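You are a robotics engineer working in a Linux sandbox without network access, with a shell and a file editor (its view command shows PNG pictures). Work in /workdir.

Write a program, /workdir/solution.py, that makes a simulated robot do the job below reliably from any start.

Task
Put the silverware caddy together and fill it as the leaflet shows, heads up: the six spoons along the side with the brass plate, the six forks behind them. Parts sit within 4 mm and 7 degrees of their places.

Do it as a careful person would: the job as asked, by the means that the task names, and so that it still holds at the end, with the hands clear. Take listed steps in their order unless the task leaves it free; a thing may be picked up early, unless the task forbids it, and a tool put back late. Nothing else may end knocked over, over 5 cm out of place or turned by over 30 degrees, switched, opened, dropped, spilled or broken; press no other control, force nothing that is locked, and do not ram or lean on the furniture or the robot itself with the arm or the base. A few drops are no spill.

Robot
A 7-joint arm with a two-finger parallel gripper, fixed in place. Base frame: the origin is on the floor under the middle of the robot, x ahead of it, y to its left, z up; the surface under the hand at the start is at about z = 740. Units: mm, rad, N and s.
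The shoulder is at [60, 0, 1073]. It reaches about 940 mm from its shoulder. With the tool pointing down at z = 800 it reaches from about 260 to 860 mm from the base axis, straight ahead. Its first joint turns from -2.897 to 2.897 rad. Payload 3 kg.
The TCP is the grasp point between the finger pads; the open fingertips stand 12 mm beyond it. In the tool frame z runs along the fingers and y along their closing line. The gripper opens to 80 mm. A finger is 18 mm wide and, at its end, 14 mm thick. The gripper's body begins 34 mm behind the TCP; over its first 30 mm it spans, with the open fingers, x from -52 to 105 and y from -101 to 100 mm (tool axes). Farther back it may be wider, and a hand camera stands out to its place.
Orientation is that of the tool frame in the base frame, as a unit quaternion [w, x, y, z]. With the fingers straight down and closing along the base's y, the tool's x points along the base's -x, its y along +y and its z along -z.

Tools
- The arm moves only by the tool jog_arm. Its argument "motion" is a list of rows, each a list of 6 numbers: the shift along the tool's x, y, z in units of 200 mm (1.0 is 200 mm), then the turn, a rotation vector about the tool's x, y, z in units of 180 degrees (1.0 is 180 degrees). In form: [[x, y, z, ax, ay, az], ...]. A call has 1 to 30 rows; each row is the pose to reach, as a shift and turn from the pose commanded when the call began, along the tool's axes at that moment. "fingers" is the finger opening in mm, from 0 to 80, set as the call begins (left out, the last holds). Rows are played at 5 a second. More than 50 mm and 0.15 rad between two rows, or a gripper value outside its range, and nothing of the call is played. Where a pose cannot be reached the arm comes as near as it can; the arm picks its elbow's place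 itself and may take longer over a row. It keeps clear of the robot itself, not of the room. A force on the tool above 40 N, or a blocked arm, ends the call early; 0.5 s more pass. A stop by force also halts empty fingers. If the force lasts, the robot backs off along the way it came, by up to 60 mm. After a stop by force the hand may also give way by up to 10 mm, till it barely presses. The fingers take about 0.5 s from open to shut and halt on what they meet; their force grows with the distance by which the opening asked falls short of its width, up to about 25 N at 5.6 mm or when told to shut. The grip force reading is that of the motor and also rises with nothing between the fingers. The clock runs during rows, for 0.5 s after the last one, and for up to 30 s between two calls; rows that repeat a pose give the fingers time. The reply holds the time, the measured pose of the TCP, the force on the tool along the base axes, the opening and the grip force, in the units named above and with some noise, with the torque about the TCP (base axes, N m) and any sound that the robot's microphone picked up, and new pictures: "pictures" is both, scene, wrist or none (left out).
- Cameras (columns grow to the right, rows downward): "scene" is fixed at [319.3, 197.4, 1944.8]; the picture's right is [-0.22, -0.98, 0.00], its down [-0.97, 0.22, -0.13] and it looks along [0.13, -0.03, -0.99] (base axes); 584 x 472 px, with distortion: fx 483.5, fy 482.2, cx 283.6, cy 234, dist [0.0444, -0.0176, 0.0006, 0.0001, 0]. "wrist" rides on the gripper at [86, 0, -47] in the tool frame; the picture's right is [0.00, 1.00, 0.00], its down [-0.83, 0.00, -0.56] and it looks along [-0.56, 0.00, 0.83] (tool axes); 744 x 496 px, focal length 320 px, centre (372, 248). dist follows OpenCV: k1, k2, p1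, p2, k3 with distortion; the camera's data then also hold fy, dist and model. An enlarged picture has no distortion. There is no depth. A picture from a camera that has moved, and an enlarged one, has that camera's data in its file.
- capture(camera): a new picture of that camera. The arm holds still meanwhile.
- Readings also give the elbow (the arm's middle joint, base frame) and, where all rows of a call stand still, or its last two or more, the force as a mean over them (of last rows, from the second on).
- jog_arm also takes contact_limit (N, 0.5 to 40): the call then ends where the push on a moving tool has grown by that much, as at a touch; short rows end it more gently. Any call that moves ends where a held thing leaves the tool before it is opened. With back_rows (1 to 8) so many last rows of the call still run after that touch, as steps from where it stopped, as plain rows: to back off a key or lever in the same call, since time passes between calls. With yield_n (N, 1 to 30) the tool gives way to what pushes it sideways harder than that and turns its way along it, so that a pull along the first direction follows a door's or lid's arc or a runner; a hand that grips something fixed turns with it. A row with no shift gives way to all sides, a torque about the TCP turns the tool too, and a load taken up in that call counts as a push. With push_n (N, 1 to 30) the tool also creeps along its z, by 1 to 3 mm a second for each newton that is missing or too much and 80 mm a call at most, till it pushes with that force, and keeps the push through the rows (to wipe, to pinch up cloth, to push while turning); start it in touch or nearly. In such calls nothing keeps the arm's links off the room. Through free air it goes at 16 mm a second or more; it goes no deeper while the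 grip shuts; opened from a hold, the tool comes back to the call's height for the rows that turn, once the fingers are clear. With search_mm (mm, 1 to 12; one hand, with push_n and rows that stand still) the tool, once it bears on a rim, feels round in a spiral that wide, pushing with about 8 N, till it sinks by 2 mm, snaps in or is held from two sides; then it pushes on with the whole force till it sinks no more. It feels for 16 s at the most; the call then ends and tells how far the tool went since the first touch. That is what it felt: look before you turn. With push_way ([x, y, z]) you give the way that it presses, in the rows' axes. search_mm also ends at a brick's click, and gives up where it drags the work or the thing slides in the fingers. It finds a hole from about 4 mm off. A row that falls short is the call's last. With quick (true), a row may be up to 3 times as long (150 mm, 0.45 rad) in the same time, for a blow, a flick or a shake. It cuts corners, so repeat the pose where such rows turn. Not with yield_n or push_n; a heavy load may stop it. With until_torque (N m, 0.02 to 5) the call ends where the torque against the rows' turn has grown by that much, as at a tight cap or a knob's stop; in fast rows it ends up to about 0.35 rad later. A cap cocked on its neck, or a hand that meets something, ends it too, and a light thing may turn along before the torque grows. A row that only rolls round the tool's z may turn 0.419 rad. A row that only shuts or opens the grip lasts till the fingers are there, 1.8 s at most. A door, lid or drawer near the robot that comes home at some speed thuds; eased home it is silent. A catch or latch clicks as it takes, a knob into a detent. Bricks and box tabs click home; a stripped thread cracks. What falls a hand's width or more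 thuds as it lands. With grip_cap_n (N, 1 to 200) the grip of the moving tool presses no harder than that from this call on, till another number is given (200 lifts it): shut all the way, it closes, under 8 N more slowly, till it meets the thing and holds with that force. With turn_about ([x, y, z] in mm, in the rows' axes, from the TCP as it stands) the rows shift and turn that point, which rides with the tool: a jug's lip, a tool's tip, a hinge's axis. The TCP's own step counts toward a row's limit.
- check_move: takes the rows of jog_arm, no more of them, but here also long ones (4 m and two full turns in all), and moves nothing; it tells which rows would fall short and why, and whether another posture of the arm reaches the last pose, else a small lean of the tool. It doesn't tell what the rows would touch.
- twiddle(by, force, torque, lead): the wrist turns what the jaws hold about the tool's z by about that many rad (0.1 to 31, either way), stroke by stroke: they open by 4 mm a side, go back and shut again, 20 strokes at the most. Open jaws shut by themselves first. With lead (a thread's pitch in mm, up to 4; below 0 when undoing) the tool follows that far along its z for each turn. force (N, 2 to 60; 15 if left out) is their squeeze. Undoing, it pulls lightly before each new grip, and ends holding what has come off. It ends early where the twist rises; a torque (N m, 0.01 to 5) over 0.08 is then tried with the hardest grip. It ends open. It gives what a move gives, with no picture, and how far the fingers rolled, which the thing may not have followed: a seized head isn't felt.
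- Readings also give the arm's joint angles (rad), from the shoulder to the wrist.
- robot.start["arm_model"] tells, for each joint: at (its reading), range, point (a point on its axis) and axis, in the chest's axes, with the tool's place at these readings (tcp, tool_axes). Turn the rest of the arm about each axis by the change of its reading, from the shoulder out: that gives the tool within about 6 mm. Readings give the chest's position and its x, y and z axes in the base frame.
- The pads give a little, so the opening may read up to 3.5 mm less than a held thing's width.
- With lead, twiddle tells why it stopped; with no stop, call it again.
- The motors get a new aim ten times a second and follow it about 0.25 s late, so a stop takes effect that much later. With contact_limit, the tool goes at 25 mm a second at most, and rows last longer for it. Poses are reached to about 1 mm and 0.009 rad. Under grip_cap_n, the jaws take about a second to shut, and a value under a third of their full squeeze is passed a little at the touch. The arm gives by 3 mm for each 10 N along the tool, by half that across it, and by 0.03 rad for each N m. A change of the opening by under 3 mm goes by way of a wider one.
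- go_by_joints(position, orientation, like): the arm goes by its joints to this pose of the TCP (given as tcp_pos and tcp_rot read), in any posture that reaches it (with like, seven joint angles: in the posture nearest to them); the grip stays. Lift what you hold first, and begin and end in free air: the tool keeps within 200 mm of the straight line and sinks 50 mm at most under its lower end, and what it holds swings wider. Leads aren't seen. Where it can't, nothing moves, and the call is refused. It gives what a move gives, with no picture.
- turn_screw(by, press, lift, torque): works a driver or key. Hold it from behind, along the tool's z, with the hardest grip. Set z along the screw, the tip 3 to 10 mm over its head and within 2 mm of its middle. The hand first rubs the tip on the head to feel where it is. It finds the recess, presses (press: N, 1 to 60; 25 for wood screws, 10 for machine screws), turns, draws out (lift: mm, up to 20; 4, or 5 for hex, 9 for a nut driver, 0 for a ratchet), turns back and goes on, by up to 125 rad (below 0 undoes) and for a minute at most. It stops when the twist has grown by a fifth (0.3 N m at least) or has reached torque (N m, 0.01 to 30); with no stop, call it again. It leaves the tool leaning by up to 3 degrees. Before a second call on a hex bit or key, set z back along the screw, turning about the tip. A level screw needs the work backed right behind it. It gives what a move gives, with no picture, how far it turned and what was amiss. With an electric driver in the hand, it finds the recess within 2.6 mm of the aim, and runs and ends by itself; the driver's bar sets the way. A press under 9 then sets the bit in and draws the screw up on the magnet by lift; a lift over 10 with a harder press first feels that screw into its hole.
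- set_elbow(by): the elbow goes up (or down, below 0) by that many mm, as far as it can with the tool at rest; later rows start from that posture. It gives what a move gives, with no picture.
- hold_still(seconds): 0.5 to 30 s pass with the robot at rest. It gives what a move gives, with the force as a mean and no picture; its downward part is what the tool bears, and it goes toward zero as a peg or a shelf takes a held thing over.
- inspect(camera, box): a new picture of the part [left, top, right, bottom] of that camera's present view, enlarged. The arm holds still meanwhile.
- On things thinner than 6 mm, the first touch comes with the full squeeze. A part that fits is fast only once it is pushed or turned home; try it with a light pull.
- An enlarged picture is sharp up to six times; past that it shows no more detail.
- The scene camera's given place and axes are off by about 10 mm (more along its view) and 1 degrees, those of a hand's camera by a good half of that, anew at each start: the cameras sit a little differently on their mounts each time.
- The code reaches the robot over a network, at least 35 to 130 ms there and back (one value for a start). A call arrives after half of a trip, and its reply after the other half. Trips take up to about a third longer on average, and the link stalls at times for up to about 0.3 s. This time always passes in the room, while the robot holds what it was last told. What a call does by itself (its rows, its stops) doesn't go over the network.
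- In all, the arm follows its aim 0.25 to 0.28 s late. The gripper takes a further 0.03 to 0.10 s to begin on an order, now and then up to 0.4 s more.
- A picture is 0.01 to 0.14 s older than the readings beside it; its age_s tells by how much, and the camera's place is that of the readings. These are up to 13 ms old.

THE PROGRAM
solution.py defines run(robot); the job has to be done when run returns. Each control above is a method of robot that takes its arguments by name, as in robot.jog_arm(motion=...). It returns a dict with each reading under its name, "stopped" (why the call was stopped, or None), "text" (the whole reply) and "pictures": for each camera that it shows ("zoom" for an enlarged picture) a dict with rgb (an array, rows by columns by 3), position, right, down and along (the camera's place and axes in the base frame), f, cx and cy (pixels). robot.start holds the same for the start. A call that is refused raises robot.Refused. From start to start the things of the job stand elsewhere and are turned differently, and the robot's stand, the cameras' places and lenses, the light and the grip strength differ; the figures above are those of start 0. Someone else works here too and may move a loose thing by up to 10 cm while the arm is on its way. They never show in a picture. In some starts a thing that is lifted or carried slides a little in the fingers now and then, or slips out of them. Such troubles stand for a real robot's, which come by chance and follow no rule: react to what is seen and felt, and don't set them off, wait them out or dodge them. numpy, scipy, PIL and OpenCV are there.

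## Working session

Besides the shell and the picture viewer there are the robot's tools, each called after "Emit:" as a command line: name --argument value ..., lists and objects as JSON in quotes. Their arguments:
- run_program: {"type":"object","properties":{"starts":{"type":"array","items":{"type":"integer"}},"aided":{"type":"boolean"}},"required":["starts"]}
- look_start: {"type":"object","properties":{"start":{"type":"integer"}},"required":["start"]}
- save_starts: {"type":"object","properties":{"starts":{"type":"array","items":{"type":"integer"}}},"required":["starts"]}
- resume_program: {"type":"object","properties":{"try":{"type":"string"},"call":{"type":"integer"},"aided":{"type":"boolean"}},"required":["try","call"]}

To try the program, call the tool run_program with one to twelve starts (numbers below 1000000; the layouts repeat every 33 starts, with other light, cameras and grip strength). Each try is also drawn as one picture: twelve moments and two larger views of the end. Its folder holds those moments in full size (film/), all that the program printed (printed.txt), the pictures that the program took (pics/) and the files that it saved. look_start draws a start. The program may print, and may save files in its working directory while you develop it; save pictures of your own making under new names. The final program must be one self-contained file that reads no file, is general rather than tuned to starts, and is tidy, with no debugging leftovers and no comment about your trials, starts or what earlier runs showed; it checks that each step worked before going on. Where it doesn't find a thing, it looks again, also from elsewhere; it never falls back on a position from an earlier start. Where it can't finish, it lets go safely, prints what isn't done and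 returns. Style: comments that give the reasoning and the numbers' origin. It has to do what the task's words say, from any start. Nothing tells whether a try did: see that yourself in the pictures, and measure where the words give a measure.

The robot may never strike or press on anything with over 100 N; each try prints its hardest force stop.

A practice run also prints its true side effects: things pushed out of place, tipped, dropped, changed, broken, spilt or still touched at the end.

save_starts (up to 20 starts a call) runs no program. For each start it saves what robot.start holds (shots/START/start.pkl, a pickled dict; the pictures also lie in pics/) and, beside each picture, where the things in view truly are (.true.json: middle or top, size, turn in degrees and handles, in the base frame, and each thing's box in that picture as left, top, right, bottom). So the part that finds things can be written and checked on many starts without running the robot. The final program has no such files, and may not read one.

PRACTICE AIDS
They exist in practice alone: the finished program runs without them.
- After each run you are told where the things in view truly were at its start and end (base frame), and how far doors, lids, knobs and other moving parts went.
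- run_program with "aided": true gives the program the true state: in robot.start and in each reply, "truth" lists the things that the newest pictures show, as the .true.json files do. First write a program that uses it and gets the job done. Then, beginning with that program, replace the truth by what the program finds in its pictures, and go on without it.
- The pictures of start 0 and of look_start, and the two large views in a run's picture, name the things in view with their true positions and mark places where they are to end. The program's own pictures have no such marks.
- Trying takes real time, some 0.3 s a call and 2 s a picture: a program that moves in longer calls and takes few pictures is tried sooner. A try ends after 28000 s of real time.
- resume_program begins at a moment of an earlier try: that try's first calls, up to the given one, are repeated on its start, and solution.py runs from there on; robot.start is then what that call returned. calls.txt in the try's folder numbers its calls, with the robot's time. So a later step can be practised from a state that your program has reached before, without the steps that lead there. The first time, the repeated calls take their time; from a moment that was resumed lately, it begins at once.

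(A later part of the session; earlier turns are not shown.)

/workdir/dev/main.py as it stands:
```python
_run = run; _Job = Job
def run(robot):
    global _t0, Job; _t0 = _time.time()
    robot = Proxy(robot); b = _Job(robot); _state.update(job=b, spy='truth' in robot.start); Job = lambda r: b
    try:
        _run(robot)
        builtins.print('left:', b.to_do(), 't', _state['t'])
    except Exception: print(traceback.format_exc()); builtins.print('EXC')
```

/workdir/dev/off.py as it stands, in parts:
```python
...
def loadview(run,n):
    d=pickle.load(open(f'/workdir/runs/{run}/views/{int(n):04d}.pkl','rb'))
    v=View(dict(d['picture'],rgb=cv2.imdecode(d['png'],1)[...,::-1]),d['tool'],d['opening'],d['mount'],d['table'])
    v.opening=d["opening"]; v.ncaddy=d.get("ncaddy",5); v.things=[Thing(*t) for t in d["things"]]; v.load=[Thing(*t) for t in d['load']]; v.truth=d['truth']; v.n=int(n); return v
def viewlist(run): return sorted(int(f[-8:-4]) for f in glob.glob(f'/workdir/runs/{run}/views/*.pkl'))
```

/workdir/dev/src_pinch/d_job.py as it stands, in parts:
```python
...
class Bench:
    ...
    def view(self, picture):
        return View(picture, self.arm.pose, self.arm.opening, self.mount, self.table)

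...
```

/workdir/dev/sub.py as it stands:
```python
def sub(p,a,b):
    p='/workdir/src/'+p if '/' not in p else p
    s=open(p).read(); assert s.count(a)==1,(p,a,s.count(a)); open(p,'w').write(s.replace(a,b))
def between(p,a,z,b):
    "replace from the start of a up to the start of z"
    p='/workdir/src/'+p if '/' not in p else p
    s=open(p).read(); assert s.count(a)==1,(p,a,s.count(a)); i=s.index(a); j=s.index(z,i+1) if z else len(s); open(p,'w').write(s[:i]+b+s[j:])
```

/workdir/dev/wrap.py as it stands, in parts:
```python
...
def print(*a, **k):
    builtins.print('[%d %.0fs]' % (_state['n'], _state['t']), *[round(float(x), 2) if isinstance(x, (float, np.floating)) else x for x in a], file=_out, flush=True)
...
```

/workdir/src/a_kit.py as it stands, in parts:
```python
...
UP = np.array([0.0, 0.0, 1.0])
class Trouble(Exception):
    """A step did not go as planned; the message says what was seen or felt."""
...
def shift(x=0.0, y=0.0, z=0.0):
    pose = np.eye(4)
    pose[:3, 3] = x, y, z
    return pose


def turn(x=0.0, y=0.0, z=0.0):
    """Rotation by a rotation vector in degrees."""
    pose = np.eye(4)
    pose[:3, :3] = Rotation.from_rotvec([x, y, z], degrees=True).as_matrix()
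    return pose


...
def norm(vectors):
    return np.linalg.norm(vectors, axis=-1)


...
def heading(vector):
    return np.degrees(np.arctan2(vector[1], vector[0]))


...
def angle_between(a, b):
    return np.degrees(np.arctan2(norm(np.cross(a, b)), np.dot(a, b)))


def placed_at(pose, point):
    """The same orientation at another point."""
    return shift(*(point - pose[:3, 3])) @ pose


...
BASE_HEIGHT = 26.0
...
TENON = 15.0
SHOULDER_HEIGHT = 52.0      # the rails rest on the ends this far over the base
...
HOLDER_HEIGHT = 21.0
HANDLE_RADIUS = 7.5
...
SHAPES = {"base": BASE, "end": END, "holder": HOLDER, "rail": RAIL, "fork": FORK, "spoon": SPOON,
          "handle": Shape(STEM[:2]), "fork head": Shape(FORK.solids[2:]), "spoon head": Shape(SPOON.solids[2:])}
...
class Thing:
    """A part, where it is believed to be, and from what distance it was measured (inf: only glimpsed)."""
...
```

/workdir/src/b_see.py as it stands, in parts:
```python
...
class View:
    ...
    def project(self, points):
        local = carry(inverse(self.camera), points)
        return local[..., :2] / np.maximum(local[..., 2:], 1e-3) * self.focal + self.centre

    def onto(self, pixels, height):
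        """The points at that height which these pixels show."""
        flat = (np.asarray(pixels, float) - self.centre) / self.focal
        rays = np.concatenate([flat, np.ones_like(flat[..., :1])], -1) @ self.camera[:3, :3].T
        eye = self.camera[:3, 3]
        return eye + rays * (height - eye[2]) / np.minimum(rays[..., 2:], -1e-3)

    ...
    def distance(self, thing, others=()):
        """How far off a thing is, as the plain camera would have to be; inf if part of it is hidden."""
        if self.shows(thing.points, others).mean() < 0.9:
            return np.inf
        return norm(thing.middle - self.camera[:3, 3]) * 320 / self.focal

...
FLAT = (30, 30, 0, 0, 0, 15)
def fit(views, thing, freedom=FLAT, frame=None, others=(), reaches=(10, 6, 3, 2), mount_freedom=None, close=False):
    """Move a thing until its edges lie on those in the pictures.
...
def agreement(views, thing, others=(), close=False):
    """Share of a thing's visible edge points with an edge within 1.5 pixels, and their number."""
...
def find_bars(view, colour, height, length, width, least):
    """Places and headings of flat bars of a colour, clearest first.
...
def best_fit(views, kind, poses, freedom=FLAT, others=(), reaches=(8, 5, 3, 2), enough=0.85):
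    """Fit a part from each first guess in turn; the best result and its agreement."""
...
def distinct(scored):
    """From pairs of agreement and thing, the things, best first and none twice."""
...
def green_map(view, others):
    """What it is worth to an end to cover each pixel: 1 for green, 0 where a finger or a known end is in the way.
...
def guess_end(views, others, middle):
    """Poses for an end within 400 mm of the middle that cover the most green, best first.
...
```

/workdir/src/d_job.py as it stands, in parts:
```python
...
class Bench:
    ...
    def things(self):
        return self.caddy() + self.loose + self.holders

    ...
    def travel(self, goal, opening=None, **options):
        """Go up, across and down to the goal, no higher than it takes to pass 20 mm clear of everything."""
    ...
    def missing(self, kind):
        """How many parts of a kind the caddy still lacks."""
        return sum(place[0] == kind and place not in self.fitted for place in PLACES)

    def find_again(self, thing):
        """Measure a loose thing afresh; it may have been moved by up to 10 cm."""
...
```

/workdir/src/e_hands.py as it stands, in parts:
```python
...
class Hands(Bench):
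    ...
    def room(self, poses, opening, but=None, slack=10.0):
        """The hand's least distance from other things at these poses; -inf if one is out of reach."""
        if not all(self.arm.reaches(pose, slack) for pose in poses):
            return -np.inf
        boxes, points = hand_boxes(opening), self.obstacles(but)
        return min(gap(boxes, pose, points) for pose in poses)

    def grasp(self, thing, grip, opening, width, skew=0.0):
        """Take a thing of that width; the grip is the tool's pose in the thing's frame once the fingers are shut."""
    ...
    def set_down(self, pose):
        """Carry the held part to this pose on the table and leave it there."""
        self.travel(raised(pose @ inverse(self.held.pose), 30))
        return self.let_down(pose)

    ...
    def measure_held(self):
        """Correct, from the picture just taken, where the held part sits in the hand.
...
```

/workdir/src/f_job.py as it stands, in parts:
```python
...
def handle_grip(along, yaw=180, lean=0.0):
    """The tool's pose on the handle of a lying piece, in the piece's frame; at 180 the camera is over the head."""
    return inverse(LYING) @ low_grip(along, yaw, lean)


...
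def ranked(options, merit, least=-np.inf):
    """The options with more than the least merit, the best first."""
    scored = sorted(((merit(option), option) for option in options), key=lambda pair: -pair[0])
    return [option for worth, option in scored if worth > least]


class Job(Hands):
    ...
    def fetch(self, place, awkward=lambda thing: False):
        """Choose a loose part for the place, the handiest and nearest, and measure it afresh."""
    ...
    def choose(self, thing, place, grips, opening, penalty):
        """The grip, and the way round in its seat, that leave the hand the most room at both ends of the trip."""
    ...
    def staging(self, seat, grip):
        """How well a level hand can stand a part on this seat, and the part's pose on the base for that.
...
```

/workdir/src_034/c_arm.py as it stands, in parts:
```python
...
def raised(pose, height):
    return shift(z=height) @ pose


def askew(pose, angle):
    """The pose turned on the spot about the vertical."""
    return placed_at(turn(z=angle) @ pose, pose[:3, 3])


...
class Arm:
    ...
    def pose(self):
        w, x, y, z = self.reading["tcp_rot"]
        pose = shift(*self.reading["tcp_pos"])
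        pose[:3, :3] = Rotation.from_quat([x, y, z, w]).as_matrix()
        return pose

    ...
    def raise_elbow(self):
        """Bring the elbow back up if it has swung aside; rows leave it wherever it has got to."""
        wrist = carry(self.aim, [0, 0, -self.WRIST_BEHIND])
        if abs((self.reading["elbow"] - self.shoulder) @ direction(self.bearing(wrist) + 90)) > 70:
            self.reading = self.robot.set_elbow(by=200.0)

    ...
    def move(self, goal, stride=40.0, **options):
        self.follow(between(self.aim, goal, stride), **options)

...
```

View /workdir/dev/m.png

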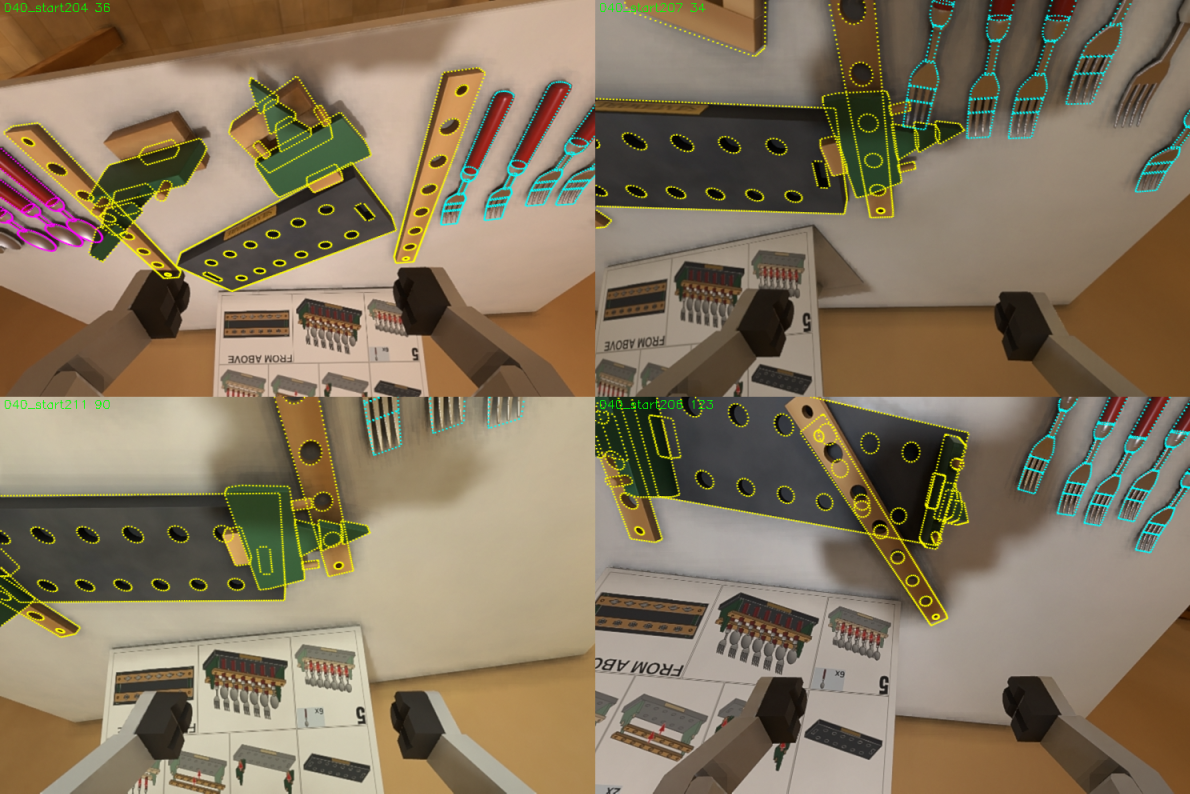

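```bash
cd /workdir; for r in 010_start11 012_start33 013_start1 014_start1 023_start36; do echo == $r; grep -B6 -A1 "left the tool" runs/$r/out.txt | cut -c1-170 | head -12;  grep -B2 "left the tool" runs/$r/calls.log | cut -c1-230 | head -4; done; python3 - <<'EOF'
exec(open('/workdir/dev/off.py').read())
v=loadview('040_start204',37)
for t in v.things:
    if t.kind=='end': print(t.middle,t.pose[2,2])
EOF
sed -n '/^\[2[0-9] /p;/^\[3[0-7] /p' runs/040_start204/out.txt | cut -c1-150
```

```text
== 010_start11
    ~~~~~~~~~~~^^^^^^^^^^^^^^^^^^^^^^^^^^^^^^^^^^^^^^^^
  File "solution.py", line 875, in travel
    arm.follow(poses + [goal] * 2, **options)
    ~~~~~~~~~~^^^^^^^^^^^^^^^^^^^^^^^^^^^^^^^
  File "solution.py", line 775, in follow
    raise Trouble(f"the move was {stopped.split(';')[0]}")
<run_path>.Trouble: the move was stopped in row 7: the held thing left the tool

50 jog_arm 3 {'fingers': 0.0, 'grip_cap_n': 200.0} -> 152.3 [562.6, 216.9, 755.1] [0.0, -0.372, 0.928, -0.003] F [-0.01, 0.09, -0.05] T [0.0, -0.03, -0.01] w 29.2 24.6  
51 jog_arm 4 {} -> 153.7 [562.5, 216.7, 784.6] [-0.001, -0.372, 0.928, -0.003] F [-0.4, -0.1, -1.1] T [-0.01, 0.0, 0.04] w 29.2 24.1  
52 jog_arm 24 {'pictures': 'wrist'} -> 156.4 [559.8, 220.8, 930.7] [0.001, -0.381, 0.925, -0.001] F [0.4, 0.1, -0.5] T [0.01, 0.0, -0.01] w 0.2 16.3 stopped in row 7: the held thing left the tool; the commanded pose is  {'stopped 
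== 012_start33
                   ~~~~~~~~~~~^^^
  File "solution.py", line 845, in fingers
    self.follow([self.aim] * (10 if force < 10 else 3), fingers=float(opening), grip_cap_n=force)
    ~~~~~~~~~~~^^^^^^^^^^^^^^^^^^^^^^^^^^^^^^^^^^^^^^^^^^^^^^^^^^^^^^^^^^^^^^^^^^^^^^^^^^^^^^^^^^
  File "solution.py", line 809, in follow
    raise Trouble(f"the move was {stopped.split(';')[0]}")
<run_path>.Trouble: the move was stopped in row 3: the held thing left the tool

99 jog_arm 10 {'fingers': 0.0, 'grip_cap_n': 3.0} -> 254.0 [713.2, -169.5, 753.6] [0.003, 0.71, 0.704, -0.001] F [0.0, 0.04, 0.03] T [-0.02, -0.01, -0.02] w 23.4 2.9  
100 jog_arm 17 {} -> 258.1 [714.7, -112.6, 880.6] [-0.17, 0.69, 0.682, 0.173] F [-0.6, -0.2, 0.7] T [0.02, -0.04, -0.01] w 23.6 3.4  
101 jog_arm 3 {'fingers': 0.0, 'grip_cap_n': 200.0} -> 259.1 [714.7, -112.6, 880.6] [-0.17, 0.69, 0.682, 0.173] F [-0.26, 0.07, -0.59] T [0.01, 0.0, 0.02] w 0.1 19.6 stopped in row 3: the held thing left the tool; the commanded po
== 013_start1
[62 151s] trouble the fingers met something on their way round the spoon
[64 157s] == spoon 152 [479.1  202.77 747.7 ]
[68 168s] grasp spoon 34.7 [ 0.18 -0.48  0.4 ]
[70 175s] force 6.0 34.6 3.8
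[71 176s] held 0.86 77 [-4.58 -1.25  6.07] [ 0.92 -0.01 -0.11] [-4.6  -3.78  6.06]
[72 177s] force 10.0 34.1 9.2
[73 178s] trouble the move was stopped in row 3: the held thing left the tool
[75 185s] == spoon 162 [448.01 191.87 747.7 ]
71 jog_arm 1 {'pictures': 'wrist'} -> 176.0 [477.9, 212.1, 869.9] [0.143, 0.777, -0.583, 0.193] F [-0.16, 0.33, -0.19] T [0.01, 0.01, 0.0] w 34.6 3.5  {'stops so far': '1, the hardest at 40 N'}
72 jog_arm 3 {'fingers': 0.0, 'grip_cap_n': 10.0} -> 177.3 [477.9, 212.2, 869.9] [0.143, 0.777, -0.583, 0.193] F [-0.03, 0.23, 0.02] T [-0.02, -0.01, -0.02] w 34.1 9.2  {'stops so far': '1, the hardest at 40 N'}
73 jog_arm 3 {'fingers': 0.0, 'grip_cap_n': 16.0} -> 178.4 [477.9, 212.2, 869.9] [0.143, 0.777, -0.583, 0.193] F [-0.23, -0.29, -0.34] T [-0.03, -0.01, 0.01] w 18.1 0.0 stopped in row 3: the held thing left the tool; the commanded
== 014_start1
[85 228s] held 0.84 139 [-0.4  -0.2  -0.15] [ 0.09 -0.44  0.27] [-0.5  -0.48 -0.57]
[85 228s] track 0.61 0.96 50 [0.07 1.15 0.  ] 0.03
[89 235s] stop rail [-0.05  0.1  -0.1 ] [0.01, -0.01, 0.02]
[92 242s] confirm ('rail', 0.0, -34.0) 0.91 402 [0.34 0.25 0.  ]
[93 247s] way (1, 78) [227.36 558.1  747.7 ]
[97 257s] grasp fork 23.4 [-0.92  0.07 -0.6 ]
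[99 264s] TROUBLE ('fork', -110.0, 34.0) the move was stopped in row 4: the held thing left the tool
[106 283s] way (1, 78) [182.17 582.41 747.7 ]
[110 293s] grasp fork 23.4 [-0.96  0.33  0.  ]
[111 297s] TROUBLE ('fork', -110.0, 34.0) the move was stopped in row 17: the held thing left the tool
[125 343s] way (1, 78) [270.56 571.21 747.7 ]
97 jog_arm 10 {'fingers': 0.0, 'grip_cap_n': 3.0} -> 257.2 [276.9, 604.8, 753.1] [-0.001, -0.37, 0.929, -0.001] F [-0.04, -0.19, -0.02] T [0.03, -0.05, 0.04] w 23.4 4.1  
98 jog_arm 23 {} -> 262.5 [155.7, 491.4, 921.8] [0.097, -0.368, 0.924, 0.038] F [0.4, 0.1, -0.5] T [-0.03, -0.02, 0.02] w 23.7 5.0  
99 jog_arm 17 {'pictures': 'wrist'} -> 264.4 [156.3, 490.2, 1023.3] [0.099, -0.37, 0.923, 0.043] F [0.3, 0.7, 1.1] T [-0.05, -0.04, 0.0] w 13.7 0.1 stopped in row 4: the held thing left the tool; the commanded pose is  {'stopped i
--
== 023_start36
[65 196s] FITTED ('rail', 0.0, 34.0) [('rail', [510.0, 526.0, 824.0], 136.0, 0)] [510.06 525.36 824.4 ] -43.35 real 254 cpu 21
[66 199s] choose 2.78 [-66.    0.   14.5] -25.85 92.99
[67 207s] last look rail 0.91 288 [-0.   -0.94  0.  ]
[71 213s] grasp rail 29.1 [-0.36 -0.21  0.2 ]
[72 214s]    spy rail off [ 1.  0. -0.] tilt 0 0 yaw 45.0 45 w 29.1
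[73 217s]    spy rail off [ 20.   2. 178.] tilt 0 0 yaw 51.0 49 w 0.0
[73 217s] Trouble: the move was stopped in row 7: the held thing left the tool.
[74 218s]    truth [('rail', [301.0, 615.0, 746.0], 51.0, 0)] tcp [270.9 579.1 932.2]
71 jog_arm 3 {'fingers': 0.0} -> 212.6 [261.1, 583.6, 755.1] [0.0, -0.383, 0.924, 0.0] F [0.08, -0.23, -0.12] T [0.02, 0.04, -0.02] w 29.1 20.9  
72 jog_arm 4 {'pictures': 'wrist'} -> 214.1 [261.8, 584.2, 784.8] [-0.001, -0.383, 0.924, 0.0] F [0.4, 1.0, -0.8] T [0.0, 0.05, -0.02] w 29.1 21.2  
73 jog_arm 22 {'pictures': 'wrist'} -> 216.8 [271.3, 578.9, 932.3] [0.001, -0.415, 0.91, -0.002] F [1.1, 0.0, -0.1] T [-0.02, 0.12, 0.0] w 0.0 16.4 stopped in row 7: the held thing left the tool; the commanded pose is  {'stopped i
[346.97 323.92 813.4 ] 1.0
[240.88 424.91 767.73] 0.012329998696921992
[20 84s] held end 2 0.91 [-0.07 -0.13  2.46] [ 0.1   0.29 -0.3 ] [ 0.38 -0.28  2.46]
[21 87s] DROP end 8 15 [265.33 494.09 803.1 ]
[23 90s] Trouble: the move was stopped in row 1: the held thing left the tool.
[24 91s]    truth [('end', [241.0, 425.0, 767.0], -21.0, 90), ('end', [346.0, 324.0, 813.0], -36.0, 0)] tcp [270.  534.1 892.7]
[30 104s] base 0.9 [-0.15  0.07  0.  ]
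[32 109s] end [0.89 0.79] [240.99 423.79 766.65] 0.0 89.96
[34 121s] end [0.87 0.6 ] [347.35 323.86 813.4 ] 0.32 0.42
[34 121s] end [0.9  0.87] [240.98 424.98 767.68] 0.0 89.5
[34 121s] lacking -103.67 ('end', 147.0, 0.0)
[36 131s] end [0.86 0.77] [346.97 323.92 813.4 ] 0.47 0.6
[36 131s] end [0.89 0.89] [240.88 424.91 767.73] 0.0 89.29
[36 131s] Trouble: there is no room for the hand at the fallen end.
[37 137s]    truth [('end', [241.0, 425.0, 767.0], -21.0, 90), ('end', [346.0, 324.0, 813.0], -36.0, 0)] tcp [201.  393.  943.6]
```

```bash
cd /workdir; grep -h "held rail" runs/02[3-9]*/out.txt runs/03[0-9]*/out.txt runs/04*/out.txt | python3 -c "
import sys,re,numpy as np
R=[]
for l in sys.stdin:
    m=re.findall(r'\[([-\d. e]+)\]',l.split('held')[1])
    if len(m)>=2: R.append([float(x) for x in m[0].split()+m[1].split()])
R=np.array(R); print(len(R)); np.set_printoptions(precision=1,suppress=True); print(np.percentile(abs(R),[50,90,97,100],axis=0)); print(R[abs(R[:,4])>1.5])"; grep -h "choose.*14.5" runs/02[3-9]*/out.txt runs/03[0-9]*/out.txt runs/04*/out.txt | sed 's/.*choose [-0-9.]* \[ *//' | awk '{print ($1<0?-$1:$1)}' | sort -n | uniq -c
```

```text
106
[[0.3 0.1 0.3 0.5 0.4 0.1]
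 [0.9 0.4 0.7 1.3 0.7 0.3]
 [1.2 0.4 1.  1.7 2.1 0.4]
 [1.8 0.6 4.2 2.1 3.9 0.5]]
[[-0.3  0.   0.5 -0.9  2.9  0.1]
 [ 0.  -0.5  0.5 -0.   2.3 -0.1]
 [ 0.3 -0.1  0.4 -1.6  2.6  0.2]
 [-0.4  0.1 -0.5  0.5  3.9 -0.1]]
     11 0.
     17 11
     11 22
      1 22.
      1 33
     10 44
      6 44.
     35 55
      1 55.
     26 66
      1 66.
      3 77
      1 77.
      5 88
      4 88.
      1 99
      6 99.
```

```bash
cd /workdir; python3 - <<'EOF'
exec(open('/workdir/dev/sub.py').read())
between('b_see.py','def find_long_part(view, kind','def green_map(','''def set_level(views, thing, heights, others):
    """A free fit is only good to a few mm; a thing within 5 of resting level at one of these heights does so exactly."""
    x, y, z = thing.pose[:3, 3]
    height = min(views[0].table + np.array(heights), key=lambda height: abs(height - z))
    level = Thing(thing.kind, shift(x, y, height) @ turn(z=heading(thing.pose[:3, 0])))
    if norm(level.points - thing.points).max() < 5:
        thing.pose = level.pose
        fit(views, thing, others=others, reaches=(3, 2))


def find_long_part(view, kind, others=(), rises=(0,), slopes=(0,)):
    """Bases or rails that lie at about one of these heights over the table and one of these slopes, best match first.

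    The long sides of a bar are easy to match, but its short ones are easily
    taken for a neighbour's. So it is slid along its length until the holes
    match too.
    """
    shape = SHAPES[kind]
    length, width, height = shape.high - shape.low
    colour = shape.solids[0].colour
    found = []
    for bar in find_bars(view, colour, view.table + height + np.median(rises), length, width, 0.25)[:3]:
        guesses = []
        for rise, slope in itertools.product(rises, slopes):
            top = view.onto(view.project(bar[:3, 3]), view.table + height + rise)
            thing = Thing(kind, placed_at(bar, top) @ turn(y=slope) @ shift(z=-shape.high[2]))
            fit([view], thing, (0, 30, 0, 0, 0, 15), thing.pose, others, reaches=(12, 6))
            guesses += [thing.pose @ shift(x) for x in np.arange(-36, 37, 3)]
        guesses.sort(key=lambda pose: -agreement([view], Thing(kind, pose), others)[0])
        freedom = (5, 5, 8, 1, 1, 2) if len(rises) > 1 else FLAT
        thing, share = best_fit([view], kind, guesses[:3], freedom, others, reaches=(4, 3, 2))
        thing.scores = share  #DBG
        if share > 0.7:
            thing.distance = view.distance(thing, others)
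            found.append((share, thing))
            if kind == "base":
                break
    return distinct(found)


def find_rails(view, others, fallen):
    """Rails on the table; one that has fallen may also lie on the base, over its edge, or on the ends."""
    if not fallen:
        return find_long_part(view, "rail", others)
    levels = 0, BASE_HEIGHT, BASE_HEIGHT + SHOULDER_HEIGHT
    rails = find_long_part(view, "rail", others, (*levels, BASE_HEIGHT / 2), (0, -9, 9))
    for rail in rails:
        set_level([view], rail, levels, others)
    return rails


''')
between('b_see.py','        raw = end.pose  #DBG','        if share > 0.7:\n            end.distance','''        raw = end.pose  #DBG
        # It may stand on the table, in a holder, in a slot or on the base.
        set_level(views, end, (TENON, HOLDER_HEIGHT, BASE_HEIGHT, BASE_HEIGHT + TENON), known)
        end.scores = np.array([share, guess_end.q])  #DBG
        if len(views) > 1: print("end", end.scores, end.middle, raw[2, 3] - end.pose[2, 3], angle_between(raw[:3, 2], UP))  #DBG
''')
between('d_job.py','        # A rail that has fallen may lie half','        found = [thing for thing in ends + rails','''        fallen = any(thing.kind == "rail" for thing in self.fallen)
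        rails = find_rails(view, tall, fallen) if self.missing("rail") else []
''')
between('f_job.py','    def set_upright(self, end):','        grip, seat = self.choose(end','''    def tree_grip(self, end):
        """The grip and skew with which the hand takes a lying end most upright, or None if it has no room.

        92 mm up the tree the fingers are clear of the pegs. The skew is for
        the 18 degrees to which the last joint cannot turn.
        """
        def merit(option):
            pose = askew(end.pose @ option[0], option[1])
            return -pose[2, 2] - abs(option[1]) if self.room([pose, raised(pose, 40)], 42, end) > -1 else -np.inf

        face_up = turn(z=180 * (end.pose[2, 1] > 0)) @ shift(y=6 - HANDLE_RADIUS)
        grips = [face_up @ handle_grip(92, lean=lean) for lean in (0, 10, 20, 30)]
        return next(iter(ranked(itertools.product(grips, (0, -10, 10)), merit)), None)

    def set_upright(self, end):
        """Stand a fallen end on the middle of the base with a level hand, to be taken from above like any other."""
        if self.tree_grip(end) is None:
            raise Trouble("there is no room for the hand at the fallen end")
        grip, skew = self.tree_grip(end)
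        self.arm.raise_elbow()
        # The tree reads 24 mm wide there.
        self.grasp(end, grip, 42, 24, skew)
        self.arm.move(raised(self.arm.aim, 40), stride=10.0)
        spot = self.base.pose @ self.staging(shift(z=TENON), grip)[1]
        self.travel(raised(spot @ grip, 30), picture=True)
        self.measure_held()
        end = self.find_again(self.set_down(raised(spot, -2)))
        if not end.stands:
            raise Trouble("the end has fallen over again")
        return end

    def fit_end(self, place):
        end = self.fetch(place, lambda thing: not thing.stands and self.tree_grip(thing) is None)
        if not end.stands:
            end = self.set_upright(end)
''')
EOF
cat > dev/t42.py <<'EOF'
exec(open('/workdir/dev/off.py').read())
import re
cases=[]
for d in sorted(glob.glob('runs/037_*')):
    out=open(d+'/out.txt').read()
    for m in re.finditer(r'\[(\d+) \d+s\] REST (.*)',out): cases.append((d[5:],[n for n in viewlist(d[5:]) if n<=int(m[1])][-3],eval(m[2])))
cases+=[('040_start206',n,[('rail', [512.0, 615.0, 772.0], 84.0, 11)]) for n in (122,123,124)]+[('039_start202',n,[('rail', [499.0, 506.0, 830.0], 131.0, 21)]) for n in (159,160,161)]
cases+=[('040_start210',n,[('rail', [260.0, 632.0, 746.0], 49.0, 180)]) for n in (196,197,198,213,214)]
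for run,n,T in cases[int(sys.argv[1])::2]:
    v=loadview(run,n); t=time.time(); F=find_rails(v,v.things[:v.ncaddy],True); t=time.time()-t
    print(run,n,'%.1fs'%t,end=' ')
    for e in T:
        f=min(F,key=lambda f:norm(e[1]-f.middle),default=None)
        print('| z',e[1][2],e[3],'MISS' if f is None or norm(e[1]-f.middle)>60 else ((f.middle-e[1]).round(1),round(angle_between(f.pose[:3,2],UP)),round(float(f.scores),2),float(np.round(f.distance))),end=' ')
    print(len(F))
EOF
(OMP_NUM_THREADS=1 python3 dev/t42.py 0 > /tmp/a0.txt &  OMP_NUM_THREADS=1 python3 dev/t42.py 1 > /tmp/a1.txt; wait); cat /tmp/a0.txt /tmp/a1.txt
```

```text
037_start176 68 12.8s | z 746.0 0 MISS | z 772.0 0 (array([ 0.1, -0.4,  0.3]), 0, 0.96, 363.0) 1
037_start177 67 12.5s | z 824.0 0 MISS | z 746.0 0 (array([ 0.1, -0.3,  0.3]), 0, 0.8, 386.0) 1
037_start178 77 11.0s | z 746.0 180 (array([-0. , -0.4,  0.1]), 0, 0.95, inf) | z 824.0 0 (array([0.2, 0.3, 0.1]), 0, 0.96, 311.0) 2
037_start179 68 12.2s | z 746.0 0 (array([0.7, 0.9, 0.4]), 0, 1.0, 383.0) | z 824.0 0 MISS 1
037_start182 64 13.6s | z 746.0 0 MISS | z 824.0 0 (array([ 0.5, -0.2,  0.2]), 0, 0.92, 309.0) 2
037_start183 64 13.6s | z 746.0 0 MISS | z 772.0 0 (array([ 0.5, -0.5,  0.5]), 0, 0.8, 349.0) 2
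037_start184 77 14.0s | z 833.0 90 (array([-31.6, -50. ,  -8.7]), 0, 0.94, 312.0) | z 824.0 0 (array([-0.6, -0. ,  0.3]), 0, 0.94, 312.0) 1
037_start186 74 13.3s | z 824.0 0 MISS | z 746.0 0 (array([0.5, 0.4, 0.4]), 0, 0.87, 396.0) 1
040_start206 123 4.8s | z 772.0 11 (array([-0.9,  0.2,  0.3]), 9, 0.98, 324.0) 1
039_start202 159 5.4s | z 830.0 21 MISS 0
039_start202 161 9.9s | z 830.0 21 MISS 0
040_start210 197 6.8s | z 746.0 180 (array([-0.7,  0.4,  0.2]), 0, 0.98, 361.0) 2
040_start210 213 8.6s | z 746.0 180 (array([-0.5, -0.5,  0.2]), 0, 1.0, 384.0) 2
037_start176 83 11.3s | z 746.0 0 (array([-0.4,  0.3,  0.3]), 0, 1.0, 409.0) | z 772.0 0 (array([-0.2,  0. ,  0.3]), 0, 0.99, 378.0) 2
037_start178 61 14.0s | z 746.0 180 MISS | z 746.0 0 MISS 1
037_start179 53 10.3s | z 746.0 0 (array([-0.5,  1.1, -2.8]), 1, 1.0, inf) | z 824.0 0 (array([0.5, 0.3, 0.4]), 0, 0.95, 310.0) 2
037_start180 75 12.7s | z 746.0 180 (array([0.8, 0. , 0.4]), 0, 0.73, 396.0) | z 824.0 0 MISS 1
037_start182 81 13.0s | z 746.0 0 (array([ 0.3, -0.1,  0.2]), 0, 0.8, 383.0) | z 824.0 0 MISS 1
037_start184 62 13.3s | z 833.0 90 MISS | z 746.0 0 (array([0.5, 0.1, 0.3]), 0, 1.0, inf) 2
037_start185 73 12.1s | z 746.0 0 (array([-0.2, -0.6,  0.3]), 0, 0.78, inf) | z 824.0 0 MISS 1
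040_start206 122 9.7s | z 772.0 11 (array([-0.3,  0.4, -0.5]), 9, 0.91, 375.0) 2
040_start206 124 13.2s | z 772.0 11 (array([-0.9,  0.5,  0. ]), 9, 0.87, 456.0) 2
039_start202 160 5.2s | z 830.0 21 MISS 0
040_start210 196 13.7s | z 746.0 180 (array([-0.2, -0.2,  0.2]), 0, 0.72, 384.0) 2
040_start210 198 6.6s | z 746.0 180 (array([-0.7,  0.3,  0.2]), 0, 0.97, 360.0) 2
040_start210 214 6.0s | z 746.0 180 (array([-0.3, -0.5,  0.2]), 0, 0.99, 362.0) 2
```

```bash
cd /workdir; ls; ls dev; wc -l src/*; cat dev/build.sh; ls runs | tail -20
```

```text
dev
pics
runs
shots
solution.py
src
src_021
src_023
src_025
src_032
src_034
start0
build.sh
cls.pkl
cues.pkl
drop.py
e1.py
e10.py
e2.py
e3.py
e4.py
e5.py
e6.py
e7.py
e8.py
e9.py
heldsets.pkl
lay.py
lint.py
list.py
m.png
m1.png
m2.py
m3.py
main.py
main2.py
meas.py
mont.py
mounts.pkl
moved.py
off.py
p1.py
rep.py
rep.sh
scenes.png
show.py
sim.py
solution_026.py
src_pinch
sub.py
t1.py
t10.py
t11.py
t12.py
t13.py
t14.py
t15.py
t16.py
t17.py
t18.py
t19.py
t2.py
t20.py
t21.py
t22.py
t23.py
t24.py
t25.py
t26.py
t27.py
t28.py
t29.py
t3.py
t30.py
t31.py
t32.py
t33.py
t34.py
t35.py
t36.py
t37.py
t38.py
t39.py
t4.py
t40.py
t41.py
t42.py
t5.py
t6.py
t7.py
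t8.py
t9.py
wrap.py
x1.py
x2.py
x3.py
x4.py
x5.py
x6.py
x7.py
x8.py
xlib.py
  324 src/a_kit.py
  494 src/b_see.py
  228 src/c_arm.py
  299 src/d_job.py
  166 src/e_hands.py
  462 src/f_job.py
 1973 total
#!/bin/bash
# dev/build.sh [experiment.py]  : dev build;  dev/build.sh final : the clean program
cd /workdir
if [ "$1" = final ]; then cat src/*.py | grep -v '#DBG' > solution.py
else cat src/*.py dev/wrap.py ${1:-dev/main.py} > solution.py; fi
python3 -m py_compile solution.py && wc -l solution.py; rm -rf __pycache__
038_start198
038_start199
038_start200
038_start201
038_start202
038_start203
039_start198
039_start199
039_start200
039_start201
039_start202
039_start203
040_start204
040_start205
040_start206
040_start207
040_start208
040_start209
040_start210
040_start211
```

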